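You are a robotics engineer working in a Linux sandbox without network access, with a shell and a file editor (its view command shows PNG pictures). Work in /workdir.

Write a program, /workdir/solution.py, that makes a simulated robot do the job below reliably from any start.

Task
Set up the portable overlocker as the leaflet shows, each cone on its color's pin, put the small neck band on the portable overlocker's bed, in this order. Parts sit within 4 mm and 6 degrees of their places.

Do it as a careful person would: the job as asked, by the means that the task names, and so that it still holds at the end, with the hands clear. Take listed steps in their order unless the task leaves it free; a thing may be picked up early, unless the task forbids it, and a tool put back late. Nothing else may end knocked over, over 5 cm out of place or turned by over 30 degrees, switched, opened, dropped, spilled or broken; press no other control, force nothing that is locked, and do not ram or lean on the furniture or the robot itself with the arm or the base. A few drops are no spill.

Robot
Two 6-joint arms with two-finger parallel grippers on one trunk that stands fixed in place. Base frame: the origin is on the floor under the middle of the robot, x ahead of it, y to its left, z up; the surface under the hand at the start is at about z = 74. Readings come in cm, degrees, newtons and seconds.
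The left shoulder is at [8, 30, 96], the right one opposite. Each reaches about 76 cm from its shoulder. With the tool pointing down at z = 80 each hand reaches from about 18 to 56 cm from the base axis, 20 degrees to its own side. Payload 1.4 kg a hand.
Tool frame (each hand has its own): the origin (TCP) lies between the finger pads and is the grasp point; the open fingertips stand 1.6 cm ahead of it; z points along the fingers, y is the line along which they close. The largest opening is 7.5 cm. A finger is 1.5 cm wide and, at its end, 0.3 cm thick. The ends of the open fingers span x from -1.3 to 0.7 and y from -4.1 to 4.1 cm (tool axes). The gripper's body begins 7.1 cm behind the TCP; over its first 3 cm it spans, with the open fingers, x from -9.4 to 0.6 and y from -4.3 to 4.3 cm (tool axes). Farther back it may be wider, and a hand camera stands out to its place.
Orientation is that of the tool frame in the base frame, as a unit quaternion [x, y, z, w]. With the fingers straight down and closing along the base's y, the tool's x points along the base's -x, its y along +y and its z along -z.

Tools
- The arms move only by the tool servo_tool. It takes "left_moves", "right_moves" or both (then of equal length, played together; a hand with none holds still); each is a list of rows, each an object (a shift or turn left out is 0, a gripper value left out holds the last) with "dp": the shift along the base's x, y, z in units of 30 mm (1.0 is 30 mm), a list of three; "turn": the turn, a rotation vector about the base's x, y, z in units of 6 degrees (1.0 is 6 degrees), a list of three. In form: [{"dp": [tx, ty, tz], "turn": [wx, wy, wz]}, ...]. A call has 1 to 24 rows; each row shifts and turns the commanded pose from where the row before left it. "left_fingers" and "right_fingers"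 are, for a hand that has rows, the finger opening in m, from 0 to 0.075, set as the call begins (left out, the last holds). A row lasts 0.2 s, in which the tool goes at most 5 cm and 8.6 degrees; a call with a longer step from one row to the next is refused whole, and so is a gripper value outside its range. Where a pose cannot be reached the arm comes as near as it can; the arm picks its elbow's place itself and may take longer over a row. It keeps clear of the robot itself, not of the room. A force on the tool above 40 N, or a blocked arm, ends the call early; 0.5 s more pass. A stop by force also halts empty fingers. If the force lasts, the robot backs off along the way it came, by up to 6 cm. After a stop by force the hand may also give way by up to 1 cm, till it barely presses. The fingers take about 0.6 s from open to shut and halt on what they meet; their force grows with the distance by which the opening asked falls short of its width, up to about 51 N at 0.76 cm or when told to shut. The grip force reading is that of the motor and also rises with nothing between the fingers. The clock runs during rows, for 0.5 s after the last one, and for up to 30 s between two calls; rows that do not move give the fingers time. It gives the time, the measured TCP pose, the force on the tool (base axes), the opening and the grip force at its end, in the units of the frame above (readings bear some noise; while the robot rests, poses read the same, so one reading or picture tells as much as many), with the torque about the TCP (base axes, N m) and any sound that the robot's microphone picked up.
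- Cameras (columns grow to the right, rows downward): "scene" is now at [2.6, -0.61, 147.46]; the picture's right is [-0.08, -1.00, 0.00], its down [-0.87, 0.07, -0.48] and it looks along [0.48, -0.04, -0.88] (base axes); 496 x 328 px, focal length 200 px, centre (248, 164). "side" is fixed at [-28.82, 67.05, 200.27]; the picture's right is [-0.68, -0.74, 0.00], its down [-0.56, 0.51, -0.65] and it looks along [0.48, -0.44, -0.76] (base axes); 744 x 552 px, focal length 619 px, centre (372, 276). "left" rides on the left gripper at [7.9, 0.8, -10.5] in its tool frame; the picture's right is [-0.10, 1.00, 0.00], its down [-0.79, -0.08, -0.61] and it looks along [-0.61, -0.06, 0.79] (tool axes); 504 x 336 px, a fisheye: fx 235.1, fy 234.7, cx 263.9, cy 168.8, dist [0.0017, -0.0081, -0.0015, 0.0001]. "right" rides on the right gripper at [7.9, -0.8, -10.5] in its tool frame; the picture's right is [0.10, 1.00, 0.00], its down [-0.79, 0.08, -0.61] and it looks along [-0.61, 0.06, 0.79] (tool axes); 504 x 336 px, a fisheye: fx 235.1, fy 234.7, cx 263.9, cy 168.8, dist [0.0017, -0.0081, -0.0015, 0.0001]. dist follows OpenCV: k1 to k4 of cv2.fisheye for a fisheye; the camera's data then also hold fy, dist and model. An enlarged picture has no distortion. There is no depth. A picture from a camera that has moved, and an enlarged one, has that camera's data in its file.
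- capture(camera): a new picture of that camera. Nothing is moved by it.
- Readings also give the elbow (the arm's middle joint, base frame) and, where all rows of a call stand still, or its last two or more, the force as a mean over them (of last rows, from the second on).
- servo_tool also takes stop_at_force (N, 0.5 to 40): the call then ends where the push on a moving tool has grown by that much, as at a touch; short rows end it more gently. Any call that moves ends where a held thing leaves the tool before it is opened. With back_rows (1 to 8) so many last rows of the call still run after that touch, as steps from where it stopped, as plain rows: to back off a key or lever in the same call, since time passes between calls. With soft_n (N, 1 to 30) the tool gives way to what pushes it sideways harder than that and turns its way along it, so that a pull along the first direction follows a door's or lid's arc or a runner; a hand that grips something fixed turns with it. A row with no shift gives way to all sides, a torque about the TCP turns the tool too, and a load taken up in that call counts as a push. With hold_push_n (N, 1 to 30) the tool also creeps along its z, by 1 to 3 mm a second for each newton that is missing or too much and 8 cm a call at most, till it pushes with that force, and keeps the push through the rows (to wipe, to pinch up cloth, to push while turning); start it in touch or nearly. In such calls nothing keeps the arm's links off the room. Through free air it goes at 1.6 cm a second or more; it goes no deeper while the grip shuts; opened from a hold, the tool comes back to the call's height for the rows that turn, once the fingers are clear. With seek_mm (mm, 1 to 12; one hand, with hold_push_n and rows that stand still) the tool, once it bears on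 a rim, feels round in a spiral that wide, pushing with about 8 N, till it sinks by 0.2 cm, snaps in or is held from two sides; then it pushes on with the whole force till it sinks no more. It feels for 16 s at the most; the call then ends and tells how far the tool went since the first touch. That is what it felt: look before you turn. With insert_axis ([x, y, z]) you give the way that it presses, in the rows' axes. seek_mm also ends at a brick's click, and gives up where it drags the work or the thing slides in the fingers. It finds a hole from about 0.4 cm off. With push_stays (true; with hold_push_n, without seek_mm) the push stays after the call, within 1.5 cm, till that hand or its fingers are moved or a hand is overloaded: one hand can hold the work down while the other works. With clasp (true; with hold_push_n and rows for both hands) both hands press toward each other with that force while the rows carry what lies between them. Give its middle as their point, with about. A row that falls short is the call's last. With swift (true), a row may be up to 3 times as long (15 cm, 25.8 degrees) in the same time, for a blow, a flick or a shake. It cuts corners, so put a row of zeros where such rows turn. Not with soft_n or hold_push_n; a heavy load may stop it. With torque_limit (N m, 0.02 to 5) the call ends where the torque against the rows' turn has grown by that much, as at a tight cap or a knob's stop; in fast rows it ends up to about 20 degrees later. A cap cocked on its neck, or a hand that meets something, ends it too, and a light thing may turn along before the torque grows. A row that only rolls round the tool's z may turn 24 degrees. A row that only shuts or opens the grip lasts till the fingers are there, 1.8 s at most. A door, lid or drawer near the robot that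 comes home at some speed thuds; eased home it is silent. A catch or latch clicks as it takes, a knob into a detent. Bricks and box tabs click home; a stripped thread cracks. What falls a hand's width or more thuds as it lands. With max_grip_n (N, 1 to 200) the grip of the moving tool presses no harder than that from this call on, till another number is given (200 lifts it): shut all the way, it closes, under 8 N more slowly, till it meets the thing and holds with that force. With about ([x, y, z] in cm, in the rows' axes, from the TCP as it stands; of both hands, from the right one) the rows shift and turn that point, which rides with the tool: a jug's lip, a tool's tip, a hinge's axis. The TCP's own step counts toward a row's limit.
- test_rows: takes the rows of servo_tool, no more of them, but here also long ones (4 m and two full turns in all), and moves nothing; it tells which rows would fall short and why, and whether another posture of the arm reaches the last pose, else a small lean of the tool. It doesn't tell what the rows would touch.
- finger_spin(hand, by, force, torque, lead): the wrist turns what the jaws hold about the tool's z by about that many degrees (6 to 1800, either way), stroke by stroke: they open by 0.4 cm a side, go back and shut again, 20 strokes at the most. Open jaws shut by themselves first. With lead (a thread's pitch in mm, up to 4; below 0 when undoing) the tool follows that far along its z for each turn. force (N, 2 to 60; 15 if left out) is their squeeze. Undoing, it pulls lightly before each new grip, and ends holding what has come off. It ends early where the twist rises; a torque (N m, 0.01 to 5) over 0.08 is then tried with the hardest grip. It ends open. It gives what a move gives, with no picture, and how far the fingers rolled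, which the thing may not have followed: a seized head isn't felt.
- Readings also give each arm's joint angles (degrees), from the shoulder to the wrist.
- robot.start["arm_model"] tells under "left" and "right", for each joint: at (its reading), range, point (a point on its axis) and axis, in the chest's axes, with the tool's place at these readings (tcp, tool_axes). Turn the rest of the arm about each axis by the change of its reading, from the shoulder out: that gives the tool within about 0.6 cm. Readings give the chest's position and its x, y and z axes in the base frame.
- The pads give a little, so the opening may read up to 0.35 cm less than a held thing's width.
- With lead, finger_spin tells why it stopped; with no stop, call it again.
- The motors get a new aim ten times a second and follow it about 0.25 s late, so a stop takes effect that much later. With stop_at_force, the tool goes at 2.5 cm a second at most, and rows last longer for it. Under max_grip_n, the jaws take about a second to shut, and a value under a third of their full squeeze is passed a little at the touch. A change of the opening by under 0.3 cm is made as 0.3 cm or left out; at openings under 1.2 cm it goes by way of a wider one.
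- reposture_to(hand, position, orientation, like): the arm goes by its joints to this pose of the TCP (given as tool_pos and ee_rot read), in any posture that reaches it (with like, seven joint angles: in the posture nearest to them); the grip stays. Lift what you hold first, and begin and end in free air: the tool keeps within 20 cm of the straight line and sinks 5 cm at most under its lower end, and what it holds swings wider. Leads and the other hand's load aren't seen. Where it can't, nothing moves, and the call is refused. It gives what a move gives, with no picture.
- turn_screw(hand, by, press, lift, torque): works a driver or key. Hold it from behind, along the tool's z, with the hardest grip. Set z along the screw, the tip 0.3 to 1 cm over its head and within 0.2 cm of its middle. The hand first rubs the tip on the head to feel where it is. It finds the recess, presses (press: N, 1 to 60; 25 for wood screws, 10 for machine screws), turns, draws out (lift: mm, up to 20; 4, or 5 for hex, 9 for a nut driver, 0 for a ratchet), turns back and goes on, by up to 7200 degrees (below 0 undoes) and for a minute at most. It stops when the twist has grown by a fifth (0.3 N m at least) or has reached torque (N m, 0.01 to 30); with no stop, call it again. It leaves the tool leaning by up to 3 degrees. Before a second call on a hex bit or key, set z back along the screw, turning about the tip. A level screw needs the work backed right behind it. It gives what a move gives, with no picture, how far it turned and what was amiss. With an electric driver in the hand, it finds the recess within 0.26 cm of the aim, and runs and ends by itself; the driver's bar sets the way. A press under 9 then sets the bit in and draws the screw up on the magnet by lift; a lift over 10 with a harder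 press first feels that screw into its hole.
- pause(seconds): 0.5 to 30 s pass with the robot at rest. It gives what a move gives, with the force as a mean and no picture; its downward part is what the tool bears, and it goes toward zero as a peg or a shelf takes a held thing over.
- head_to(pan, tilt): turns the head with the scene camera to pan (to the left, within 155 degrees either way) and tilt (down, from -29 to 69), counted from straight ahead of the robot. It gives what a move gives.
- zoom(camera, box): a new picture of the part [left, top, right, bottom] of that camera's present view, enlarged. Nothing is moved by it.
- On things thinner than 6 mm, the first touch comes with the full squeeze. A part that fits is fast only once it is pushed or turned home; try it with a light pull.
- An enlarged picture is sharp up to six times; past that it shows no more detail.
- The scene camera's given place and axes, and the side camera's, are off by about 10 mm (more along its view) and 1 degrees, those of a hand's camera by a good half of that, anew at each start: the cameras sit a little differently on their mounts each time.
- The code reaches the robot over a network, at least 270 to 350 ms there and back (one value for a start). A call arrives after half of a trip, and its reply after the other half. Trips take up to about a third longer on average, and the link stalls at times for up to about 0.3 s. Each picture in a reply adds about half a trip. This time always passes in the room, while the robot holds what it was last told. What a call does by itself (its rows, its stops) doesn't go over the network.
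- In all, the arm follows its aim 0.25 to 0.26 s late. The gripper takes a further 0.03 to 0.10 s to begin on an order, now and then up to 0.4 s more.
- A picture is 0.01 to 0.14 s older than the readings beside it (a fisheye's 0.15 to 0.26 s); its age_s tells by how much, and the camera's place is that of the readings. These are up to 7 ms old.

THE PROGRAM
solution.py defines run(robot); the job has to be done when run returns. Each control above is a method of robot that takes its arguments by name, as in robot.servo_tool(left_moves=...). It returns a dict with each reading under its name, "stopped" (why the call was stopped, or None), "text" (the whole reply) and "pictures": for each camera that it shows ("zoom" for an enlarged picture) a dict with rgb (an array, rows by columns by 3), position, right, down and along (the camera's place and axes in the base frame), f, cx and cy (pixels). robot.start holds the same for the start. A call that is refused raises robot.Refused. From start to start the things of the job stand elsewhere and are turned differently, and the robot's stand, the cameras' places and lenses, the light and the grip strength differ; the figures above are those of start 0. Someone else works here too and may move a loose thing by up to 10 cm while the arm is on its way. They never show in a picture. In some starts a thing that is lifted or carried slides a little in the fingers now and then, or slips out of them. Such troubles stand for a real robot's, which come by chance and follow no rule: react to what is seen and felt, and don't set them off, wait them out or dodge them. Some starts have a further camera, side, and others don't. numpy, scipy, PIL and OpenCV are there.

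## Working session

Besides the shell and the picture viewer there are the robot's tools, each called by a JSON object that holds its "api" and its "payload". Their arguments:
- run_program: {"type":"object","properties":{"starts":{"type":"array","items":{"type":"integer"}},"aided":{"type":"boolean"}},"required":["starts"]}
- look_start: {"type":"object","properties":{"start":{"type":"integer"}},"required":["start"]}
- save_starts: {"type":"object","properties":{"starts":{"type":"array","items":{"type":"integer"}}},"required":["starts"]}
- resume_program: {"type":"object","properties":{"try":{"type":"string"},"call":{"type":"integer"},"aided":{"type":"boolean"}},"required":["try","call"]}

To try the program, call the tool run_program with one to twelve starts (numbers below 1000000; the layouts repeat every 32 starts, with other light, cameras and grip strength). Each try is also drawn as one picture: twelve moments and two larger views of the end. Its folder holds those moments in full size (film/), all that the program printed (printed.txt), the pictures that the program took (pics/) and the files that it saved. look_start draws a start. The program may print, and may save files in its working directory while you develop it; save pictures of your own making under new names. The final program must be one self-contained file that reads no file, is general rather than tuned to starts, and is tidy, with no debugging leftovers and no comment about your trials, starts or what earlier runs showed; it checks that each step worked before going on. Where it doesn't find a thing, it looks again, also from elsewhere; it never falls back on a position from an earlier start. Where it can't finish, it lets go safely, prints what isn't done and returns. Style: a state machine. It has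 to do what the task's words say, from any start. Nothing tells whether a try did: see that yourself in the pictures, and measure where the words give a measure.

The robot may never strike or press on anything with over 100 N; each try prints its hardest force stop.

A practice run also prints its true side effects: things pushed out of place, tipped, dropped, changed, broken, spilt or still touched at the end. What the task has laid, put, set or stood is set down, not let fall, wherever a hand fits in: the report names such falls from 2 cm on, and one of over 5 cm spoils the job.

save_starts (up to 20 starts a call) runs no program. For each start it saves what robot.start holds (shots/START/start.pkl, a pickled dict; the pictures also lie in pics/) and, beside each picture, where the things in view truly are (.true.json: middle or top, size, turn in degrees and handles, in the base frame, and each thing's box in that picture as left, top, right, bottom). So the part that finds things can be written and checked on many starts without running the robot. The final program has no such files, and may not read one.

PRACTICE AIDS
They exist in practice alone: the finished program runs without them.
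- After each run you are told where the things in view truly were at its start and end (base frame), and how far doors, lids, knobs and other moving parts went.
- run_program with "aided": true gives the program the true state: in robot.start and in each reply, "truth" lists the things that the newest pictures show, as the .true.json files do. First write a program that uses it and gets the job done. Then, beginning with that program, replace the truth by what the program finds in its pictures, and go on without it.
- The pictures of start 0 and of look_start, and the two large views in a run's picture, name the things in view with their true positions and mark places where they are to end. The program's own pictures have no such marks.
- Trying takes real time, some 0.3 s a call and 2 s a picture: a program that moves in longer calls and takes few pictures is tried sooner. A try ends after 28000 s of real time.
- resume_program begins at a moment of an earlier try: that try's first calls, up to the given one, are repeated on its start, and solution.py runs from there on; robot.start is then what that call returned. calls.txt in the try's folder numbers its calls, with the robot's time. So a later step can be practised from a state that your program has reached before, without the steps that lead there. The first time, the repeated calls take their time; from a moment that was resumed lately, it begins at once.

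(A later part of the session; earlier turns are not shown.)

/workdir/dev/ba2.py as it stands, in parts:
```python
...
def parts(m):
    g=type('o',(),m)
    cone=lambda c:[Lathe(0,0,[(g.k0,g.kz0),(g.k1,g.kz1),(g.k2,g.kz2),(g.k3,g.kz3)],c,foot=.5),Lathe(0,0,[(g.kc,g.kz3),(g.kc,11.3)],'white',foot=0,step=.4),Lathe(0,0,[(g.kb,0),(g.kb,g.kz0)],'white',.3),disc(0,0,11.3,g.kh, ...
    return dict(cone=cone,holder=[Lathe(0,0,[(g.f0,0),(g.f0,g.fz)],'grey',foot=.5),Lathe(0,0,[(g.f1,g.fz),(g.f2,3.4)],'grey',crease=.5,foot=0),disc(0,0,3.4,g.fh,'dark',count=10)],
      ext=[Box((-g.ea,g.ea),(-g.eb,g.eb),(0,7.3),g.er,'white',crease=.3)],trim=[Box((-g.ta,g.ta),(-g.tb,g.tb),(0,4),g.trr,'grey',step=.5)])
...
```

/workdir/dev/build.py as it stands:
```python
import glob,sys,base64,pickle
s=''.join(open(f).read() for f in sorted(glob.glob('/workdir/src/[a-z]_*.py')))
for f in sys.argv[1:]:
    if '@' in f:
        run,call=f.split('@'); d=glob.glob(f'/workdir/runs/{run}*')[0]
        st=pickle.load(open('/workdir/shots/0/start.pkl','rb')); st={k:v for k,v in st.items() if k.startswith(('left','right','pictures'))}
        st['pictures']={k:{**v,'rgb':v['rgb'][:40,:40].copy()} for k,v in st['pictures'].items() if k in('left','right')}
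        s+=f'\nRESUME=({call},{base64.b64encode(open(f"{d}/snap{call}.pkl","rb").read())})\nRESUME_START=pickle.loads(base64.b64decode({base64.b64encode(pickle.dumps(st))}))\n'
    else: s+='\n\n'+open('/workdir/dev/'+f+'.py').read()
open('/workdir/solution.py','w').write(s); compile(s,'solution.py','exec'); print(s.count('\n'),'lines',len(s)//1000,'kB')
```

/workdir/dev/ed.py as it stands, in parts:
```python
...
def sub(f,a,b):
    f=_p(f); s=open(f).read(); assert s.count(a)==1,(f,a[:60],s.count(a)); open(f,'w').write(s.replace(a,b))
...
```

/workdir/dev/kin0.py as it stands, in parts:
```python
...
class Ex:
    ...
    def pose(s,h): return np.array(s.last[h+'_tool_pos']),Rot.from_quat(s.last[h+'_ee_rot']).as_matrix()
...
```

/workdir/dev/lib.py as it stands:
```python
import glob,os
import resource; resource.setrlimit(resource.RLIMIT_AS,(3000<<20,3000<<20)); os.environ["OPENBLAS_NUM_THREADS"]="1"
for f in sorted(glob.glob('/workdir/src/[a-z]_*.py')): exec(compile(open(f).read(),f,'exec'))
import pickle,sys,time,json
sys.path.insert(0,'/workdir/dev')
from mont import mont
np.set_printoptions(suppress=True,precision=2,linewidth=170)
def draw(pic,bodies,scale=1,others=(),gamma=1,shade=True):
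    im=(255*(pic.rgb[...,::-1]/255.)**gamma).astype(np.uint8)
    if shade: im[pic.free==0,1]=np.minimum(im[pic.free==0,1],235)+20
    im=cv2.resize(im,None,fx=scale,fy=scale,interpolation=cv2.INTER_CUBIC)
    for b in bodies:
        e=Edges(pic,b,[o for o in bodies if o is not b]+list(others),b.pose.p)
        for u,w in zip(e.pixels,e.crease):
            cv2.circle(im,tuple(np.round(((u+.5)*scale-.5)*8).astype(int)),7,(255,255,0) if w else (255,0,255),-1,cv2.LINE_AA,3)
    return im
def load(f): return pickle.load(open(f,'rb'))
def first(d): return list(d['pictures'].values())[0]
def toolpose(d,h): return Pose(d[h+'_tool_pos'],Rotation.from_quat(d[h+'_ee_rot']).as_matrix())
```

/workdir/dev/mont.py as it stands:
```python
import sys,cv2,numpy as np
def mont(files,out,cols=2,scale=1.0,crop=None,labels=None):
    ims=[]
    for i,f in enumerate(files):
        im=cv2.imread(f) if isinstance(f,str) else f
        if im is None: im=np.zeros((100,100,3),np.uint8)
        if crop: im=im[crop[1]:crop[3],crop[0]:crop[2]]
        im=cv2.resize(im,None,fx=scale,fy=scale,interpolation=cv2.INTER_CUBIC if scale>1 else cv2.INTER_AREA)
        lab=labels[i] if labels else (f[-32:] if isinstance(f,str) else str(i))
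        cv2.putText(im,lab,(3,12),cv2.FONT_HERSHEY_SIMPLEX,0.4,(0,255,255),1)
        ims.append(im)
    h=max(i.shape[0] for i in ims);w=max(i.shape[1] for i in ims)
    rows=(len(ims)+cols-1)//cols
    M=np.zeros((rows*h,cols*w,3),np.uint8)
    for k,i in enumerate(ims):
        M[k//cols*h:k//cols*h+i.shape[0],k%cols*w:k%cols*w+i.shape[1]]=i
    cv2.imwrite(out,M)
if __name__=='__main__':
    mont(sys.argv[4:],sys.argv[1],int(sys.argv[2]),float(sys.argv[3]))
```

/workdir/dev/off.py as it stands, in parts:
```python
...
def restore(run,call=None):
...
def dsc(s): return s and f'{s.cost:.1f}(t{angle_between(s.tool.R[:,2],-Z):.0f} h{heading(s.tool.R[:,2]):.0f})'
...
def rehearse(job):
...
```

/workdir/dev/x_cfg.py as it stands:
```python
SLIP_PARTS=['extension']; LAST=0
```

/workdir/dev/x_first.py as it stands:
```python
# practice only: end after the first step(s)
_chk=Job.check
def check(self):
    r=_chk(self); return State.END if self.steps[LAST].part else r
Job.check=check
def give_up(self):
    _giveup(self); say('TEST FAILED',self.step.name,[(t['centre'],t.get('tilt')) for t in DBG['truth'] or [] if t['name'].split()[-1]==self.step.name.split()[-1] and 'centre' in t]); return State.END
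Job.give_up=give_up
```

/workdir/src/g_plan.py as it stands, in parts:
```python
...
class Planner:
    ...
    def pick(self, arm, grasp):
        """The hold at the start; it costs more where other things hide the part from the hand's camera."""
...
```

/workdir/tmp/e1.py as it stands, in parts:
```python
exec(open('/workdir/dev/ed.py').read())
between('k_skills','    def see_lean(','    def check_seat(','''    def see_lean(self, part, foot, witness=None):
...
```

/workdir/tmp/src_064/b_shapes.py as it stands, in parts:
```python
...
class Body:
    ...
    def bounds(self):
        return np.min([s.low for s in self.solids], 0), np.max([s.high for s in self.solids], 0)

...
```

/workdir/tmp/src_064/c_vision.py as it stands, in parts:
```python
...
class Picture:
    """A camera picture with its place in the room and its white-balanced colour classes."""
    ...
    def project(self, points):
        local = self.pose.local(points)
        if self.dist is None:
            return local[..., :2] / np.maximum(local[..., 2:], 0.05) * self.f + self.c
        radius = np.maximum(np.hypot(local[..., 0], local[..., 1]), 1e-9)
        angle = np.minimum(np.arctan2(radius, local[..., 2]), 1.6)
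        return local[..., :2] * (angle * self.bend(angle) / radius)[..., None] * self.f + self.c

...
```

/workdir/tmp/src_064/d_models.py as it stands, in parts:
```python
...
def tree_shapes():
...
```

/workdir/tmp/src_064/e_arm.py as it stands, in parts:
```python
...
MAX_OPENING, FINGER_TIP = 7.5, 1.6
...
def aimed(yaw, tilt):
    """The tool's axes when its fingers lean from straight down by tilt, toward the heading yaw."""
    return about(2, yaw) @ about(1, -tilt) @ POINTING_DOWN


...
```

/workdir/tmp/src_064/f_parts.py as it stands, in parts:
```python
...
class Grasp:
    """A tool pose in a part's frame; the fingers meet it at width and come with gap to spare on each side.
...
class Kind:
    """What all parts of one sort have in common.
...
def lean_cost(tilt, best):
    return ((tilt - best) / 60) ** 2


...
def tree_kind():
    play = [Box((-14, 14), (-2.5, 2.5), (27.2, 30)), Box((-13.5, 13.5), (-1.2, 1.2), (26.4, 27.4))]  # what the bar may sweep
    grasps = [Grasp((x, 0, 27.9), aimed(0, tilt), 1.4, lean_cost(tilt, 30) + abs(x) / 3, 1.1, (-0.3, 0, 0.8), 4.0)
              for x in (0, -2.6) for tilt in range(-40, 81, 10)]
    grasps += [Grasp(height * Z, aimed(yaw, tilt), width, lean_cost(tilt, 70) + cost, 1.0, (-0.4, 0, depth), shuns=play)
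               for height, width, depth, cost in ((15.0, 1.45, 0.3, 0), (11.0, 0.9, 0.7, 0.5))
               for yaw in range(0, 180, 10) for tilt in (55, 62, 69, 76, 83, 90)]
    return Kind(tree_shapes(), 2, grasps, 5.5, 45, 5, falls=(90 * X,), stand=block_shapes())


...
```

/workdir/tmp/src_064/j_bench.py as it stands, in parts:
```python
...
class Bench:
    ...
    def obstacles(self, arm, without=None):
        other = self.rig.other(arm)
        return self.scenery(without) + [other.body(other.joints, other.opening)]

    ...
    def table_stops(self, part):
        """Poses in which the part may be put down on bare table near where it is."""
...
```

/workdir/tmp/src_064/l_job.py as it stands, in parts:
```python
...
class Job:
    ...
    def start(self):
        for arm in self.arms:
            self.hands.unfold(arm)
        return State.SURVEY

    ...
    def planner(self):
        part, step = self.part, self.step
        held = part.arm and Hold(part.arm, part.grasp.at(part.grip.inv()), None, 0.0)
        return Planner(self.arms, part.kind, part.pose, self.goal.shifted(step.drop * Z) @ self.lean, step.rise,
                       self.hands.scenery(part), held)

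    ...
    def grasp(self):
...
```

{"api": "run_program", "payload": {"starts": [139,141,143,145,146,147], "aided": true}}

```text
start 139: the program ran to its end; ended at 244 s after 123 calls; force stops 0; side effects: none; picture: runs/065_start139/film.png
truly, at the start (base frame, cm): cone holder middle [32.5, 27.8, 76.5], turned 90.0 degrees; thread cone middle [55.9, 21.0, 80.4], turned 121.0 degrees; cone holder middle [32.5, 19.2, 76.5], turned 90.0 degrees; thread cone middle [48.0, 31.0, 80.4], turned 113.0 degrees; cone holder middle [38.4, 36.8, 75.7], turned 49.0 degrees; thread cone middle [66.1, 28.1, 79.6], turned 22.0 degrees; cone holder middle [39.5, 19.2, 76.5], turned 90.0 degrees; thread cone middle [47.5, 19.0, 80.4], turned 90.0 degrees; thread tree middle [59.0, -45.7, 89.0], turned 12.0 degrees; bed extension middle [57.1, -30.6, 78.4], turned 95.0 degrees; trim catcher middle [57.6, -39.1, 76.8], turned 12.0 degrees; small neck band middle [36.5, -34.3, 74.2], its own corners [[33.0, -42.2, 74.1], [39.6, -42.3, 74.1], [39.9, -42.2, 74.2], [33.3, -42.2, 74.3]], 55% lying open; portable overlocker's bed top [36.7, -8.3, 83.5], turned 0.0 degrees; cone board middle [45.0, 23.5, 75.1], turned -90.0 degrees; fittings board middle [57.4, -38.1, 76.0], turned -78.0 degrees; grey cardigan middle [59.5, 45.9, 76.8], its own corners (two of the hem, then the upper outer ends) [[60.3, 53.3, 74.3], [66.5, 38.0, 74.3], [59.4, 40.4, 74.5], [53.8, 46.1, 74.2]], the middle of its top edge [65.3, 48.6, 74.2], 16% lying open
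truly, at the end (base frame, cm): cone holder middle [32.5, 27.8, 76.5], turned 90.0 degrees; thread cone middle [55.9, 21.0, 80.4], turned 121.0 degrees; cone holder middle [32.5, 19.2, 76.5], turned 90.0 degrees; thread cone middle [48.0, 31.0, 80.4], turned 113.0 degrees; cone holder middle [38.4, 36.8, 75.7], turned 49.0 degrees; thread cone middle [66.1, 28.1, 79.6], turned 22.0 degrees; cone holder middle [39.5, 19.2, 76.5], turned 90.0 degrees; thread cone middle [47.5, 19.0, 80.4], turned 90.0 degrees; thread tree middle [59.0, -45.7, 89.0], turned 12.0 degrees; bed extension middle [34.7, -8.4, 79.8], turned -180.0 degrees; trim catcher middle [57.6, -39.1, 76.8], turned 12.0 degrees; small neck band middle [36.5, -34.3, 74.2], its own corners [[33.0, -42.2, 74.1], [39.6, -42.3, 74.1], [39.9, -42.2, 74.2], [33.3, -42.2, 74.3]], 55% lying open; portable overlocker's bed top [36.7, -8.3, 83.5], turned 0.0 degrees; portable overlocker middle [48.5, -5.5, 86.7], turned 0.0 degrees; cone board middle [45.0, 23.5, 75.1], turned -90.0 degrees; fittings board middle [57.4, -38.1, 76.0], turned -78.0 degrees
setback: the right arm did not arrive
not done: trim catcher, cone holder, cone holder, cone holder, cone holder, blue cone, green cone, red cone, yellow cone, thread tree, neck band
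real 191s, cpu 42s, 123 calls, 418 MB

start 141: the program ran to its end; ended at 263 s after 138 calls; force stops 0; side effects: none; picture: runs/065_start141/film.png
truly, at the start (base frame, cm): cone holder middle [27.5, 32.8, 76.5], turned 90.0 degrees; thread cone middle [61.5, 28.6, 79.6], turned -153.0 degrees; cone holder middle [27.5, 24.2, 76.5], turned 90.0 degrees; thread cone middle [42.5, 33.0, 80.4], turned 90.0 degrees; cone holder middle [35.1, 37.0, 76.3], turned -147.0 degrees; thread cone middle [52.5, 28.7, 80.4], turned -84.0 degrees; cone holder middle [34.5, 24.2, 76.5], turned 90.0 degrees; thread cone middle [42.5, 24.0, 80.4], turned 90.0 degrees; thread tree middle [51.8, -41.9, 89.0], turned 7.0 degrees; bed extension middle [50.0, -27.1, 78.4], turned -83.0 degrees; trim catcher middle [51.0, -35.2, 76.8], turned 7.0 degrees; small neck band middle [31.5, -29.3, 74.2], its own corners [[28.0, -37.2, 74.1], [34.6, -37.3, 74.1], [34.9, -37.2, 74.2], [28.3, -37.2, 74.3]], 55% lying open; portable overlocker's bed top [31.7, -3.3, 83.5], turned 0.0 degrees; cone board middle [40.0, 28.5, 75.1], turned -90.0 degrees; fittings board middle [50.9, -34.2, 76.0], turned -83.0 degrees; grey cardigan middle [54.5, 50.9, 76.8], its own corners (two of the hem, then the upper outer ends) [[55.3, 58.3, 74.3], [61.5, 43.0, 74.3], [54.4, 45.4, 74.5], [48.8, 51.1, 74.2]], the middle of its top edge [60.3, 53.6, 74.2], 16% lying open
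truly, at the end (base frame, cm): cone holder middle [27.5, 32.8, 76.5], turned 90.0 degrees; thread cone middle [61.5, 28.6, 79.6], turned -153.0 degrees; cone holder middle [27.5, 24.2, 76.5], turned 90.0 degrees; thread cone middle [42.5, 33.0, 80.4], turned 90.0 degrees; cone holder middle [35.1, 37.0, 76.3], turned -147.0 degrees; thread cone middle [52.5, 28.7, 80.4], turned -84.0 degrees; cone holder middle [34.5, 24.2, 76.5], turned 90.0 degrees; thread cone middle [42.5, 24.0, 80.4], turned 90.0 degrees; thread tree middle [51.8, -41.9, 89.0], turned 7.0 degrees; bed extension middle [29.5, -3.2, 79.8], turned 0.0 degrees; trim catcher middle [51.0, -35.2, 76.8], turned 7.0 degrees; small neck band middle [31.5, -29.3, 74.2], its own corners [[28.0, -37.2, 74.1], [34.6, -37.3, 74.1], [34.9, -37.2, 74.2], [28.3, -37.3, 74.3]], 55% lying open; portable overlocker's bed top [31.7, -3.3, 83.5], turned 0.0 degrees; portable overlocker middle [43.5, -0.5, 86.7], turned 0.0 degrees; cone board middle [40.0, 28.5, 75.1], turned -90.0 degrees; fittings board middle [50.9, -34.2, 76.0], turned -83.0 degrees
setback: the right arm did not arrive
not done: trim catcher, cone holder, cone holder, cone holder, cone holder, blue cone, green cone, red cone, yellow cone, thread tree, neck band
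real 205s, cpu 48s, 138 calls, 423 MB

start 143: the program ran to its end; ended at 247 s after 130 calls; force stops 0; side effects: none; picture: runs/065_start143/film.png
truly, at the start (base frame, cm): cone holder middle [32.5, 37.8, 76.5], turned 90.0 degrees; thread cone middle [65.2, 30.8, 79.6], turned -55.0 degrees; cone holder middle [32.5, 29.2, 76.5], turned 90.0 degrees; thread cone middle [47.5, 38.0, 80.4], turned 90.0 degrees; cone holder middle [39.5, 37.8, 76.5], turned 90.0 degrees; thread cone middle [56.5, 38.0, 80.4], turned 90.0 degrees; cone holder middle [39.5, 29.2, 76.5], turned 90.0 degrees; thread cone middle [48.9, 28.4, 80.4], turned 17.0 degrees; thread tree middle [56.9, -35.6, 89.0], turned -7.0 degrees; bed extension middle [58.7, -20.7, 78.4], turned -97.0 degrees; trim catcher middle [57.7, -28.9, 76.8], turned -7.0 degrees; small neck band middle [36.5, -24.3, 74.2], its own corners [[33.0, -32.2, 74.1], [39.6, -32.3, 74.1], [39.9, -32.2, 74.2], [33.3, -32.2, 74.3]], 55% lying open; portable overlocker's bed top [36.7, 1.7, 83.5], turned 0.0 degrees; fittings board middle [57.8, -27.9, 76.0], turned -97.0 degrees; orange shorts middle [57.5, -49.5, 78.2], its own corners (two of the hem, then the upper outer ends) [[52.7, -46.7, 74.1], [56.1, -55.1, 74.1], [61.3, -51.9, 74.4], [61.2, -47.0, 74.1]], the middle of its top edge [64.9, -47.5, 74.2], 19% lying open; cone board middle [45.0, 33.5, 75.1], turned -90.0 degrees
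truly, at the end (base frame, cm): cone holder middle [32.5, 37.8, 76.5], turned 90.0 degrees; thread cone middle [65.2, 30.8, 79.6], turned -55.0 degrees; cone holder middle [32.5, 29.2, 76.5], turned 90.0 degrees; thread cone middle [47.5, 38.0, 80.4], turned 90.0 degrees; cone holder middle [39.5, 37.8, 76.5], turned 90.0 degrees; thread cone middle [56.5, 38.0, 80.4], turned 90.0 degrees; cone holder middle [39.5, 29.2, 76.5], turned 90.0 degrees; thread cone middle [48.9, 28.4, 80.4], turned 17.0 degrees; thread tree middle [56.9, -35.6, 89.0], turned -7.0 degrees; bed extension middle [34.6, 1.7, 79.8], turned 0.0 degrees; trim catcher middle [57.7, -28.9, 76.8], turned -7.0 degrees; small neck band middle [36.5, -24.3, 74.2], its own corners [[33.0, -32.2, 74.1], [39.6, -32.3, 74.1], [39.9, -32.2, 74.2], [33.3, -32.3, 74.3]], 53% lying open; portable overlocker's bed top [36.7, 1.7, 83.5], turned 0.0 degrees; portable overlocker middle [48.5, 4.5, 86.7], turned 0.0 degrees; cone board middle [45.0, 33.5, 75.1], turned -90.0 degrees; fittings board middle [57.8, -27.9, 76.0], turned -97.0 degrees
setback: the right arm did not arrive
not done: trim catcher, cone holder, cone holder, cone holder, cone holder, blue cone, green cone, red cone, yellow cone, thread tree, neck band
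real 185s, cpu 41s, 130 calls, 423 MB

start 145: the program ran to its end; ended at 467 s after 228 calls; force stops 0; side effects: none; picture: runs/065_start145/film.png
truly, at the start (base frame, cm): cone holder middle [27.5, 32.8, 76.5], turned 90.0 degrees; thread cone middle [51.5, 24.0, 80.4], turned 90.0 degrees; cone holder middle [27.5, 24.2, 76.5], turned 90.0 degrees; thread cone middle [44.2, 32.7, 80.4], turned 92.0 degrees; cone holder middle [34.5, 32.8, 76.5], turned 90.0 degrees; thread cone middle [61.6, 25.5, 79.6], turned 144.0 degrees; cone holder middle [34.5, 24.2, 76.5], turned 90.0 degrees; thread cone middle [42.5, 24.0, 80.4], turned 90.0 degrees; thread tree middle [51.7, -40.2, 89.0], turned -9.0 degrees; bed extension middle [54.1, -25.5, 78.4], turned -99.0 degrees; trim catcher middle [52.8, -33.6, 76.8], turned -9.0 degrees; small neck band middle [31.5, -29.3, 74.2], its own corners [[28.0, -37.2, 74.1], [34.6, -37.3, 74.1], [34.9, -37.2, 74.2], [28.3, -37.2, 74.3]], 55% lying open; portable overlocker's bed top [31.7, -3.3, 83.5], turned 0.0 degrees; cone board middle [40.0, 28.5, 75.1], turned -90.0 degrees; fittings board middle [52.9, -32.6, 76.0], turned -99.0 degrees; grey cardigan middle [54.5, 50.9, 76.8], its own corners (two of the hem, then the upper outer ends) [[55.3, 58.3, 74.3], [61.5, 43.0, 74.3], [54.4, 45.4, 74.5], [48.8, 51.1, 74.2]], the middle of its top edge [60.3, 53.6, 74.2], 16% lying open
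truly, at the end (base frame, cm): cone holder middle [27.5, 32.8, 76.5], turned 90.0 degrees; thread cone middle [51.5, 24.0, 80.4], turned 90.0 degrees; cone holder middle [27.5, 24.2, 76.5], turned 90.0 degrees; thread cone middle [44.2, 32.7, 80.4], turned 92.0 degrees; cone holder middle [34.5, 32.8, 76.5], turned 90.0 degrees; thread cone middle [61.6, 25.5, 79.6], turned 144.0 degrees; cone holder middle [34.5, 24.2, 76.5], turned 90.0 degrees; thread cone middle [42.5, 24.0, 80.4], turned 90.0 degrees; thread tree middle [51.7, -40.2, 89.0], turned -9.0 degrees; bed extension middle [20.4, -11.4, 76.7], turned 175.0 degrees; trim catcher middle [52.8, -33.6, 76.8], turned -9.0 degrees; small neck band middle [31.5, -29.3, 74.2], its own corners [[28.0, -37.2, 74.1], [34.6, -37.3, 74.1], [34.9, -37.2, 74.2], [28.3, -37.2, 74.3]], 55% lying open; portable overlocker's bed top [31.7, -3.3, 83.5], turned 0.0 degrees
setback: the right arm did not arrive
setback: no way to bring the bed extension to its place
setback: no way to bring the bed extension to its place
setback: no way to bring the bed extension to its place
setback: no way to bring the bed extension to its place
setback: no way to bring the bed extension to its place
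setback: no way to bring the bed extension to its place
not done: bed extension, trim catcher, cone holder, cone holder, cone holder, cone holder, blue cone, green cone, red cone, yellow cone, thread tree, neck band
real 392s, cpu 159s, 228 calls, 424 MB

start 146: the program ran to its end; ended at 254 s after 141 calls; force stops 0; side effects: none; picture: runs/065_start146/film.png
truly, at the start (base frame, cm): cone holder middle [32.5, 27.8, 76.5], turned 90.0 degrees; thread cone middle [66.5, 21.8, 79.6], turned 111.0 degrees; cone holder middle [32.5, 19.2, 76.5], turned 90.0 degrees; thread cone middle [47.5, 28.0, 80.4], turned 90.0 degrees; cone holder middle [46.9, 36.0, 75.7], turned -3.0 degrees; thread cone middle [54.7, 29.6, 80.4], turned 97.0 degrees; cone holder middle [39.5, 19.2, 76.5], turned 90.0 degrees; thread cone middle [47.5, 19.0, 80.4], turned 90.0 degrees; thread tree middle [58.9, -44.6, 89.0], turned -1.0 degrees; bed extension middle [59.0, -29.7, 78.4], turned -91.0 degrees; trim catcher middle [58.9, -37.9, 76.8], turned -1.0 degrees; small neck band middle [36.5, -34.3, 74.2], its own corners [[33.0, -42.2, 74.1], [39.6, -42.3, 74.1], [39.9, -42.2, 74.2], [33.3, -42.2, 74.3]], 55% lying open; portable overlocker's bed top [36.7, -8.3, 83.5], turned 0.0 degrees; cone board middle [45.0, 23.5, 75.1], turned -90.0 degrees; grey cardigan middle [59.5, 45.9, 76.8], its own corners (two of the hem, then the upper outer ends) [[60.3, 53.3, 74.3], [66.5, 38.0, 74.3], [59.4, 40.4, 74.5], [53.8, 46.1, 74.2]], the middle of its top edge [65.3, 48.6, 74.2], 16% lying open; orange shorts middle [57.5, -59.5, 78.2], its own corners (two of the hem, then the upper outer ends) [[52.7, -56.7, 74.1], [56.1, -65.1, 74.1], [61.3, -61.9,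 74.4], [61.2, -57.0, 74.1]], the middle of its top edge [64.9, -57.5, 74.2], 19% lying open
truly, at the end (base frame, cm): cone holder middle [32.5, 27.8, 76.5], turned 90.0 degrees; thread cone middle [66.5, 21.8, 79.6], turned 111.0 degrees; cone holder middle [32.5, 19.2, 76.5], turned 90.0 degrees; thread cone middle [47.5, 28.0, 80.4], turned 90.0 degrees; cone holder middle [46.9, 36.0, 75.7], turned -3.0 degrees; thread cone middle [54.7, 29.6, 80.4], turned 97.0 degrees; cone holder middle [39.5, 19.2, 76.5], turned 90.0 degrees; thread cone middle [47.5, 19.0, 80.4], turned 90.0 degrees; thread tree middle [58.9, -44.6, 89.0], turned -1.0 degrees; bed extension middle [34.6, -8.3, 79.8], turned 0.0 degrees; trim catcher middle [58.9, -37.9, 76.8], turned -1.0 degrees; small neck band middle [36.5, -34.3, 74.2], its own corners [[33.0, -42.2, 74.1], [39.6, -42.3, 74.1], [39.9, -42.2, 74.2], [33.3, -42.2, 74.3]], 55% lying open; portable overlocker's bed top [36.7, -8.3, 83.5], turned 0.0 degrees; portable overlocker middle [48.5, -5.5, 86.7], turned 0.0 degrees; cone board middle [45.0, 23.5, 75.1], turned -90.0 degrees; fittings board middle [58.9, -36.9, 76.0], turned -91.0 degrees
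setback: the right arm did not arrive
not done: trim catcher, cone holder, cone holder, cone holder, cone holder, blue cone, green cone, red cone, yellow cone, thread tree, neck band
real 191s, cpu 46s, 141 calls, 424 MB

start 147: the program ran to its end; ended at 402 s after 196 calls; force stops 0; side effects: none; picture: runs/065_start147/film.png
truly, at the start (base frame, cm): cone holder middle [27.5, 32.8, 76.5], turned 90.0 degrees; thread cone middle [50.6, 29.4, 80.4], turned 51.0 degrees; cone holder middle [27.5, 24.2, 76.5], turned 90.0 degrees; thread cone middle [42.5, 33.0, 80.4], turned 90.0 degrees; cone holder middle [26.0, 40.5, 75.7], turned -25.0 degrees; thread cone middle [60.5, 26.9, 79.6], turned 59.0 degrees; cone holder middle [34.5, 24.2, 76.5], turned 90.0 degrees; thread cone middle [42.5, 24.0, 80.4], turned 90.0 degrees; thread tree middle [54.1, -40.5, 89.0], turned 5.0 degrees; bed extension middle [52.9, -25.6, 78.4], turned -85.0 degrees; trim catcher middle [53.5, -33.8, 76.8], turned 5.0 degrees; small neck band middle [31.5, -29.3, 74.2], its own corners [[28.0, -37.2, 74.1], [34.6, -37.3, 74.1], [34.9, -37.2, 74.2], [28.3, -37.2, 74.3]], 55% lying open; portable overlocker's bed top [31.7, -3.3, 83.5], turned 0.0 degrees; cone board middle [40.0, 28.5, 75.1], turned -90.0 degrees; fittings board middle [53.4, -32.8, 76.0], turned -85.0 degrees; grey cardigan middle [54.5, 50.9, 76.8], its own corners (two of the hem, then the upper outer ends) [[55.3, 58.3, 74.3], [61.5, 43.0, 74.3], [54.4, 45.4, 74.5], [48.8, 51.1, 74.2]], the middle of its top edge [60.3, 53.6, 74.2], 16% lying open
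truly, at the end (base frame, cm): cone holder middle [27.5, 32.8, 76.5], turned 90.0 degrees; thread cone middle [50.6, 29.4, 80.4], turned 51.0 degrees; cone holder middle [27.5, 24.2, 76.5], turned 90.0 degrees; thread cone middle [42.5, 33.0, 80.4], turned 90.0 degrees; cone holder middle [26.0, 40.5, 75.7], turned -25.0 degrees; thread cone middle [60.5, 26.9, 79.6], turned 59.0 degrees; cone holder middle [34.5, 24.2, 76.5], turned 90.0 degrees; thread cone middle [42.5, 24.0, 80.4], turned 90.0 degrees; thread tree middle [54.2, -40.4, 89.0], turned 4.0 degrees; bed extension middle [29.5, -3.2, 79.8], turned 0.0 degrees; trim catcher middle [53.8, -33.9, 76.8], turned 4.0 degrees; small neck band middle [31.5, -29.3, 74.2], its own corners [[28.1, -37.3, 74.1], [34.8, -37.3, 74.1], [35.0, -37.1, 74.2], [28.4, -37.3, 74.3]], 54% lying open; portable overlocker's bed top [31.7, -3.3, 83.5], turned 0.0 degrees; portable overlocker middle [43.5, -0.5, 86.7], turned 0.0 degrees; fittings board middle [53.7, -32.9, 76.0], turned -86.0 degrees; cone board middle [40.0, 28.5, 75.1], turned -90.0 degrees
setback: the right arm did not arrive
not done: trim catcher, cone holder, cone holder, cone holder, cone holder, blue cone, green cone, red cone, yellow cone, thread tree, neck band
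real 303s, cpu 79s, 196 calls, 420 MB
```

```bash
cd /workdir; for d in runs/065*/; do echo "## $d"; grep -E "TEST|SETBACK|PLAN|examined|holes|STOPPED" $d/log.txt | sed 's/  */ /g; s/|[0-9]*|[0-9]*\]/]/; s/bed extension/ext/; s/np.float64//g' | cut -c1-170; done
```

```text
## runs/065_start139/
[48] == PLAN ext 2.4 right w5.5 [ 57.33 -30.08 74.48] 0.2(t20 h5) 2.2(t20 h90) final 
[58] TEST drop ext u0.17 [ 52.09 -27.73 85.25] tilt 1
[61] !! SETBACK the right arm did not arrive
[70] TEST seen ext (array([ 53.07, -25.55, 77.19]), 't85 s0.63', 'err [ 1.31 0.31 -1.01] true tilt 8 yaw 92.0')
[77] holes False facing -0.93
[77] examined [ 53.07 -25.55 77.19] t85 -> [ 51.85 -25.88 78.24] t8 z [-0.03 0.14 0.99] err [ 0.08 -0.01 0.04] true tilt 8 yaw 92.0
[85] == PLAN ext 2.6 right w5.5 [ 51.96 -26.4 74.63] 0.2(t14 h-33) 2.3(t10 h90) final 
## runs/065_start141/
[56] == PLAN ext 2.4 right w5.5 [ 51.27 -26.8 74.56] 0.2(t20 h6) 2.2(t20 h90) final 
[66] TEST drop ext u0.13 [ 46. -23.71 84.63] tilt 4
[69] !! SETBACK the right arm did not arrive
[78] TEST seen ext (array([ 48.68, -23.12, 77.93]), 't157 s0.76', 'err [ 3.09 -0.26 -0.37] true tilt 13 yaw -81.0')
[91] holes False facing -0.99
[91] examined [ 48.68 -23.12 77.93] t157 -> [ 45.69 -22.87 78.37] t14 z [-0.03 0.24 0.97] err [ 0.1 -0.02 0.07] true tilt 13 yaw -81.0
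[99] == PLAN ext 2.6 right w5.5 [ 45.8 -23.74 74.83] 0.2(t17 h-46) 2.3(t10 h90) final 
## runs/065_start143/
[52] == PLAN ext 2.5 right w5.5 [ 60.13 -21.29 74.31] 0.2(t30 h-7) 2.2(t30 h90) final 
[66] TEST drop ext u0.36 [ 47.35 -17.48 90.28] tilt 2
[69] !! SETBACK the right arm did not arrive
[78] TEST seen ext (array([ 46.1 , -17.86, 78.73]), 't1 s0.81', 'err [ 0.37 0.08 -0.27] true tilt 6 yaw -67.0')
[87] holes False facing -0.95
[87] examined [ 46.1 -17.86 78.73] t1 -> [ 45.65 -17.93 78.96] t6 z [-0.1 -0.04 0.99] err [-0.08 0.01 -0.04] true tilt 6 yaw -67.0
[95] == PLAN ext 2.5 right w5.5 [ 46.03 -17.77 75.34] 0.2(t26 h22) 2.2(t20 h90) final 
## runs/065_start145/
[56] == PLAN ext 2.4 right w5.5 [ 54.12 -25.83 74.48] 0.2(t20 h-10) 2.2(t20 h89) final 
[66] TEST drop ext u0.72 [ 28.48 -13.59 91.42] tilt 4
[69] !! SETBACK the right arm did not arrive
[78] TEST seen ext (array([ 20.86, -10.99, 78.05]), 't172 s0.72', 'err [0.48 0.25 1.35] true tilt 90 yaw 175.0')
[90] holes False facing -0.63
[90] examined [ 20.86 -10.99 78.05] t172 -> [ 20.19 -11.19 76.87] t95 z [-1. 0.03 -0.1 ] err [-0.19 0.04 0.17] true tilt 90 yaw 175.0
[98] !! SETBACK no way to bring the ext to its place
[105] TEST seen ext (array([ 20.88, -11.32, 78.07]), 't174 s0.74', 'err [ 0.5 -0.08 1.37] true tilt 90 yaw 175.0')
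[117] holes False facing -0.69
[117] examined [ 20.88 -11.32 78.07] t174 -> [ 20.13 -11.2 76.48] t90 z [-1. 0.03 0. ] err [-0.25 0.03 -0.22] true tilt 90 yaw 175.0
[125] !! SETBACK no way to bring the ext to its place
[132] TEST seen ext (array([ 20.88, -11.32, 78.07]), 't174 s0.74', 'err [ 0.5 -0.08 1.37] true tilt 90 yaw 175.0')
[143] holes False facing -0.65
[143] examined [ 20.88 -11.32 78.07] t174 -> [ 20.13 -11.19 76.96] t95 z [-1. 0.03 -0.08] err [-0.25 0.04 0.26] true tilt 90 yaw 175.0
[151] !! SETBACK no way to bring the ext to its place
[158] TEST seen ext (array([ 20.88, -11.32, 78.07]), 't174 s0.73', 'err [ 0.5 -0.08 1.37] true tilt 90 yaw 175.0')
[169] holes False facing -0.65
[169] examined [ 20.88 -11.32 78.07] t174 -> [ 20.17 -11.19 76.55] t92 z [-1. 0.03 -0.03] err [-0.21 0.04 -0.15] true tilt 90 yaw 175.0
[177] !! SETBACK no way to bring the ext to its place
[184] TEST seen ext (array([ 20.88, -11.32, 78.07]), 't174 s0.74', 'err [ 0.5 -0.08 1.37] true tilt 90 yaw 175.0')
[193] holes False facing -0.65
[193] examined [ 20.88 -11.32 78.07] t174 -> [ 20.16 -11.18 76.57] t92 z [-1. 0.03 -0.03] err [-0.22 0.05 -0.13] true tilt 90 yaw 175.0
[201] !! SETBACK no way to bring the ext to its place
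[208] TEST seen ext (array([ 20.88, -11.32, 78.07]), 't174 s0.73', 'err [ 0.5 -0.08 1.37] true tilt 90 yaw 175.0')
[220] holes False facing -0.71
[220] examined [ 20.88 -11.32 78.07] t174 -> [ 20.14 -11.18 76.54] t91 z [-1. 0.03 -0.02] err [-0.24 0.05 -0.16] true tilt 90 yaw 175.0
[228] !! SETBACK no way to bring the ext to its place
[228] TEST FAILED ext [([20.4, -11.4, 76.7], 90)]
## runs/065_start146/
[60] == PLAN ext 2.4 right w5.5 [ 59.32 -28.79 74.96] 0.2(t19 h1) 2.2(t20 h90) final 
[71] TEST drop ext u0.15 [ 54.62 -27.84 86.9 ] tilt 4
[74] !! SETBACK the right arm did not arrive
[83] TEST seen ext (array([ 54.41, -26.07, 78.08]), 't179 s0.86', 'err [ 0.32 -0.17 -0.32] true tilt 0 yaw -90.0')
[95] holes False facing -0.87
[95] examined [ 54.41 -26.07 78.08] t179 -> [ 54.11 -25.91 78.46] t0 z [0. 0.01 1. ] err [ 0.03 -0. 0.06] true tilt 0 yaw -90.0
[103] == PLAN ext 2.6 right w5.5 [ 54.1 -25.93 74.81] 0.2(t10 h-2) 2.3(t10 h90) final 
## runs/065_start147/
[54] == PLAN ext 2.4 right w5.5 [ 53.59 -24.43 74.51] 0.2(t20 h4) 2.2(t20 h90) final 
[64] TEST drop ext u0.72 [ 30.12 -13.9 95.27] tilt 10
[67] !! SETBACK the right arm did not arrive
[76] TEST seen ext (array([ 38.73, -22.17, 77.02]), 't91 s0.88', 'err [-0.02 0.16 0.12] true tilt 92 yaw 175.0')
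[87] holes True facing -0.84
[87] examined [ 38.73 -22.17 77.02] t91 -> [ 38.74 -22.38 76.76] t91 z [ 1. -0.08 -0.01] err [-0.01 -0.05 -0.14] true tilt 92 yaw 175.0
[95] == PLAN ext 8.1 right w7.3 [ 35.1 -22.1 76.81] 1.4(t1 h129) 1.7(t65 h-90) via [ 34.36 -46.31 75.03] 0/25 
[147] holes False facing -0.94
[147] examined [ 34.36 -42.05 77.83] t1 -> [ 34.32 -42.09 77.92] t2 z [0.01 0.04 1. ] err [0.01 0.15 0.32] true tilt 0 yaw -92.0
[155] == PLAN ext 2.6 right w5.5 [ 34.3 -42.22 74.27] 0.2(t30 h-6) 2.2(t30 h90) final 
```

```bash
cd /workdir; cat > tmp/t8.py <<'E'
exec(open('/workdir/dev/off.py').read().split("if __name__")[0])
job=restore('065_start145',125); h=job.hands; job.part=part=h.parts[0]; job.step=job.steps[0]; print(part.pose.p,part.middle,h.table)
pl=job.planner()
for name,obs in (('all',pl.obstacles),('no room',pl.obstacles[1:]),('no machine',pl.obstacles[:1]+pl.obstacles[2:]),('no heaps',pl.obstacles[:-len(h.heaps)])):
    pl=job.planner(); pl.obstacles=obs
    picks=[p for o in pl.options for p in [pl.pick(*o)] if p]
    print(name,[(p.arm.name[0],p.grasp.width,dsc(p.site)) for p in picks][:8])
print([b.bounds() for b in h.heaps])
print(len(h.table_stops(part)))
E
python tmp/t8.py; python dev/mont.py tmp/m.png 1 0.8 runs/065_start145/o0125_survey.jpg
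```

```text
[ 23.78 -11.3   76.47] [ 20.13 -11.2   76.48] [[ 19.01  98.69]
 [-65.89  63.07]]
all []
no room [('r', 5.5, '3.7(t90 h8)'), ('r', 5.5, '3.4(t90 h-12)'), ('r', 7.3, '1.3(t0 h-170)'), ('l', 7.3, '1.3(t0 h-170)'), ('r', 7.3, '1.3(t10 h-93)'), ('r', 7.3, '1.4(t10 h90)'), ('l', 7.3, '1.4(t10 h-93)'), ('r', 7.3, '1.4(t20 h-92)')]
no machine []
no heaps []
[(array([ 67.27, -58.5 ,  73.  ]), array([113.43,   2.18,  97.83])), (array([46.04, 41.98, 73.  ]), array([67.89, 61.58, 88.56])), (array([ 44.74, -64.44,  73.  ]), array([ 63.41, -47.21,  86.94]))]
192
```

View /workdir/tmp/m.png

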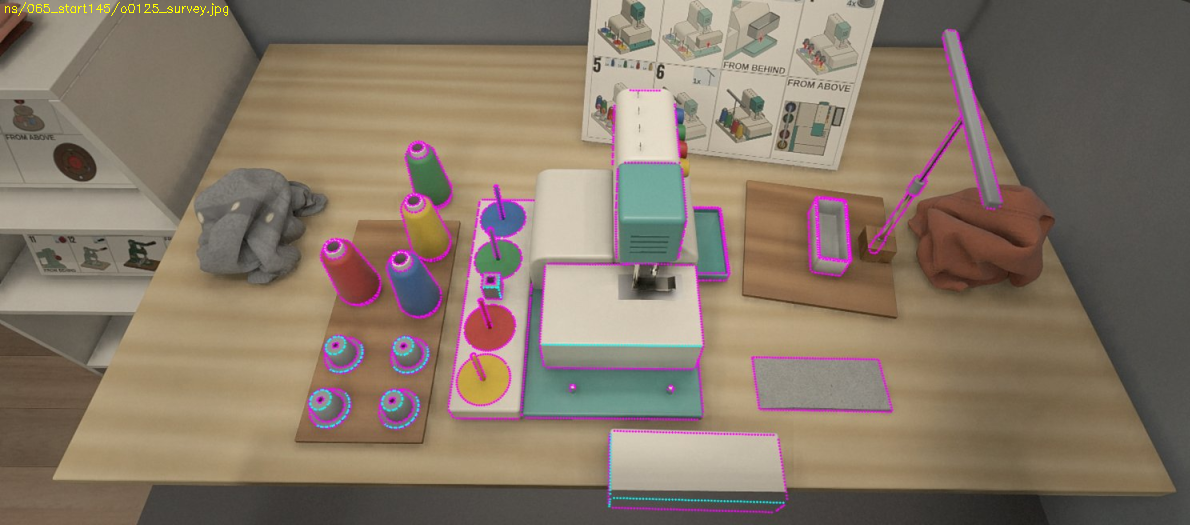

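```bash
cd /workdir; cat > tmp/t9.py <<'E'
exec(open('/workdir/dev/lib.py').read())
st=load('/workdir/shots/0/start.pkl'); p=Picture(st['pictures']['side'])
im=cv2.resize(p.rgb[...,::-1],None,fx=1.5,fy=1.5,interpolation=cv2.INTER_CUBIC)
for z in (84,74):
    P=p.project(np.array([(x,y,z) for x,y in ((-9,-45),(15.5,-45),(15.5,45),(-9,45))],float))*1.5
    cv2.polylines(im,[P.astype(np.int32)],True,(255,0,255) if z==84 else (0,255,0),1)
cv2.imwrite('/workdir/tmp/m.png',im[150:,200:])
E
python tmp/t9.py
```

```text
(no output)
```

View /workdir/tmp/m.png

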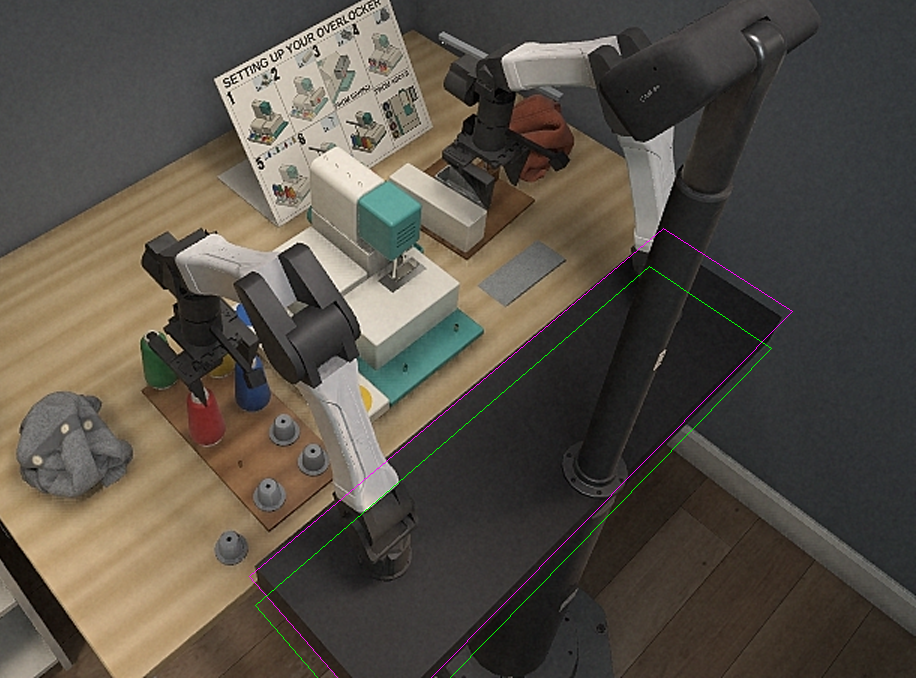

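```bash
cd /workdir; cat > /tmp/e.py <<'E'
exec(open('/workdir/dev/ed.py').read())
sub('f_parts','''    return Kind(tree_shapes(), 2,''','''    grasps += [Grasp(15.0 * Z, aimed(yaw, tilt), 1.45, lean_cost(tilt, 80) + 1.5, 0.8, (-0.2, 0, FINGER_TIP - 0.15), shuns=play)
               for yaw in range(60, 121, 10) for tilt in (62, 69, 76, 83, 90)]  # shallow, for a tree that has fallen
    return Kind(tree_shapes(), 2,''')
E
python /tmp/e.py; cat > tmp/t8.py <<'E'
exec(open('/workdir/dev/off.py').read().split("if __name__")[0])
for run,c in (('059_start127',539),('060_start127',580)):
    job=restore(run,c); h=job.hands; job.part=part=h.parts[10]; job.step=job.steps[10]; print(part.pose and (part.pose.p,part.middle,part.pose.R[:,2],part.pose.R[:,0]),part.score)
    if not part.pose: continue
    pl=job.planner()
    picks=[p for o in pl.options for p in [pl.pick(*o)] if p]
    print([(p.arm.name[0],p.grasp.width,dsc(p.site)) for p in picks][:8])
    print(rehearse(job))
E
python tmp/t8.py; sed -n '/^def aimed/,/^def /p' src/*.py | head; sed -n '/^def finger_section/,$p' src/e_arm.py | head -60
```

```text
(array([66.8 , -1.25, 77.42]), array([ 56.4 , -10.64,  75.12]), array([-0.73, -0.66, -0.16]), array([ 0.67, -0.74,  0.02])) 0.8877483197070475
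[]
no way to bring the thread tree to its place 12s
(array([ 33.09, -51.26,  73.78]), array([ 45.  , -43.58,  74.71]), array([0.84, 0.54, 0.07]), array([-0.54,  0.84,  0.03])) 0.8382310208347667
[('r', 1.45, '2.2(t9 h-79)'), ('r', 1.45, '1.5(t4 h-175)'), ('r', 1.45, '2.6(t12 h139)'), ('r', 1.45, '2.3(t13 h-109)'), ('r', 1.45, '1.6(t10 h-156)'), ('r', 1.45, '3.4(t15 h165)'), ('r', 1.45, '2.3(t9 h-33)'), ('r', 1.45, '1.6(t4 h57)')]
ad tree 9.0 r w1.45 1.5(t4 h-175) 0.2(t83 h60) air 12s | 2pt 49/49 x32 z131 0.0s | 11pt 117/79 x32 z109 3.9s
def aimed(yaw, tilt):
    """The tool's axes when its fingers lean from straight down by tilt, toward the heading yaw."""
    return about(2, yaw) @ about(1, -tilt) @ POINTING_DOWN


def arm_base(side):
def finger_section(z):
    """A finger's thickness and the x of its slanted edge, at this z of the tool frame."""
    levels = [-7, -5.8, -4.5, -1.3, FINGER_TIP]
    return np.interp(z, levels, [2.8, 2.7, 2.15, 0.81, 0.29]), np.interp(z, levels, [-8.8, -8.4, -6.3, -3.1, -0.45])


@lru_cache(maxsize=None)
def hand_balls(side, opening):
    """Rows of x, y, z and radius of the balls that stand for the gripper and its camera."""
    balls = []
    for z in (1.43, 0.9, 0.2, -0.6, -1.5, -2.5, -3.6, -4.8, -6.2):
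        thickness, edge = finger_section(z)
        radius = thickness / 2
        count = int(np.ceil((0.6 - edge - thickness) / max(0.55, 0.9 * thickness))) + 1
        balls += [(x, sign * (opening / 2 + radius), z, radius)
                  for x in np.linspace(edge + radius, 0.6 - radius, count) for sign in (1, -1)]
    balls += [(finger_section(z)[1] + 0.3, sign * (opening / 2 + 0.3), z, 0.3)
              for z in np.arange(-7, -0.5, 0.7) for sign in (1, -1)]
    balls += [(x, y, -8.5, 1.7) for x in (-8, -5.6, -3.2, -0.8) for y in (-3, -1, 1, 3)]
    balls += [(x, y, -7.7, 0.8) for x in (-8.8, 0) for y in (-3.7, -1.9, 0, 1.9, 3.7)]
    balls += [(-4.4, 0, -11.6, 3.6), (-4.4, 0, -14.2, 3.6), (-8.2, 0, -11.3, 2.4), (8.5, 0.8 * side, -11.3, 2.3)]
    balls += [(x, 0.09 * x * side, -9.5 - 0.2 * x, 1.0) for x in (0.5, 2, 3.5, 5)]
    return np.array(balls)


@lru_cache(maxsize=None)
def hand_shapes(opening):
    """The gripper, as it hides things from a camera."""
    hulls = [[(x, y, z) for x in (-9.4, 0.6) for y in (-4.5, 4.5) for z in (-6.3, -10)],
             [(x, y, z) for x in (-9.5, -1.2) for y in (-3.2, 3.2) for z in (-9, -17)]]
    for sign in (1, -1):
        for levels in ((FINGER_TIP, -1.3), (-1.3, -4.5), (-4.5, -5.8), (-5.8, -8.5)):
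            hulls.append([(x, sign * (opening / 2 + y), z) for z in levels for thickness, edge in [finger_section(z)]
                          for x in (edge, 0.6) for y in (0, thickness)])
    return [Hull(corners, 0.15) for corners in hulls]


def finger_edges(opening):
    """The fingers' outline as their own camera sees it."""
    shapes = []
    for sign in (1, -1):
        def line(corners, outward, weight=1.0):
            return Wire([(x, sign * (opening / 2 + y), z) for x, y, z in corners], outward, 'dark', weight)
        shapes += [line([(0.6, 0.3, 1.45), (0.6, 0.81, -1.3), (0.6, 2.15, -4.5)], sign * Y),
                   line([(-0.76, 0, 1.2), (-1.88, 0.02, 0), (-3.3, 0.12, -1.5), (-4.63, 0.2, -3)], -sign * Y),
                   line([(0.6, 0.1, FINGER_TIP), (0.6, 0.2, FINGER_TIP)], Z, 4.0)]
    return shapes
```

```bash
cd /workdir; echo "SETBACKS_A_STEP=10; LAST=10" > dev/x_cfg.py; sed -i 's/^def give_up(self):$/_giveup=globals().get("_giveup",Job.give_up)\ndef give_up(self):/' dev/x_first.py; python dev/build.py dbg x_cfg x_first 060_start127@580
```

```text
2946 lines 26534 kB
```

{"api": "resume_program", "payload": {"try": "060_start127", "call": 580, "aided": true}}

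```text
start 127: the program ran to its end; ended at 1238 s after 147 calls; force stops 0; side effects: none; picture: runs/066_start127/film.png
truly, at the start (base frame, cm): cone holder middle [32.6, 28.0, 76.5], turned 90.0 degrees; thread cone middle [60.1, 19.0, 80.4], turned -146.0 degrees; cone holder middle [32.6, 19.4, 76.5], turned 90.0 degrees; thread cone middle [49.2, 30.3, 80.4], turned 104.0 degrees; cone holder middle [39.6, 28.0, 76.5], turned 90.0 degrees; thread cone middle [56.6, 28.1, 80.4], turned 90.0 degrees; cone holder middle [39.6, 19.4, 76.5], turned 90.0 degrees; thread cone middle [47.6, 19.1, 80.4], turned 90.0 degrees; thread tree middle [56.4, -47.2, 89.0], turned -5.0 degrees; bed extension middle [58.7, -32.6, 78.4], turned -95.0 degrees; trim catcher middle [56.9, -40.5, 76.8], turned -5.0 degrees; small neck band middle [36.5, -34.3, 74.2], its own corners [[33.0, -42.2, 74.1], [39.6, -42.3, 74.1], [39.9, -42.2, 74.2], [33.3, -42.2, 74.3]], 55% lying open; portable overlocker's bed top [36.7, -8.3, 83.5], turned 0.0 degrees; cone board middle [45.1, 23.6, 75.1], turned -90.0 degrees; grey cardigan middle [59.5, 45.9, 76.8], its own corners (two of the hem, then the upper outer ends) [[60.3, 53.3, 74.3], [66.5, 38.0, 74.3], [59.4, 40.4, 74.5], [53.8, 46.1, 74.2]], the middle of its top edge [65.3, 48.6, 74.2], 16% lying open; orange shorts middle [57.5, -59.5, 78.2], its own corners (two of the hem, then the upper outer ends) [[52.7, -56.7, 74.1], [56.1, -65.1, 74.1], [61.3, -61.9, 74.4], [61.2, -57.0, 74.1]], the middle of its top edge [64.9, -57.5, 74.2], 19% lying open
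truly, at the end (base frame, cm): cone holder middle [35.6, 8.7, 79.2], turned 70.0 degrees; thread cone middle [35.5, 8.5, 83.5], turned -171.0 degrees; cone holder middle [42.5, 8.6, 79.2], turned 94.0 degrees; thread cone middle [42.5, 8.6, 83.5], turned 69.0 degrees; cone holder middle [60.0, 8.7, 79.2], turned 69.0 degrees; thread cone middle [53.0, 8.4, 83.5], turned 70.0 degrees; cone holder middle [52.9, 8.6, 79.2], turned 80.0 degrees; thread cone middle [60.1, 8.6, 83.5], turned 86.0 degrees; thread tree middle [47.7, 8.8, 91.7], turned 0.0 degrees; bed extension middle [34.5, -8.3, 79.8], turned 0.0 degrees; trim catcher middle [57.4, -21.1, 77.2], turned 0.0 degrees; small neck band middle [36.5, -34.3, 74.2], its own corners [[33.0, -42.2, 74.1], [39.6, -42.3, 74.1], [39.9, -42.2, 74.2], [33.3, -42.2, 74.3]], 55% lying open; portable overlocker's bed top [36.7, -8.3, 83.5], turned 0.0 degrees; cone board middle [45.1, 23.7, 75.1], turned -90.0 degrees; portable overlocker middle [48.5, -5.5, 86.7], turned 0.0 degrees; grey cardigan middle [59.5, 45.9, 76.8], its own corners (two of the hem, then the upper outer ends) [[60.3, 53.3, 74.3], [66.5, 38.0, 74.3], [59.4, 40.4, 74.5], [53.8, 46.1, 74.2]], the middle of its top edge [65.3, 48.6, 74.2], 16% lying open
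not done: neck band
real 300s, cpu 38s, 727 calls, 252 MB
```

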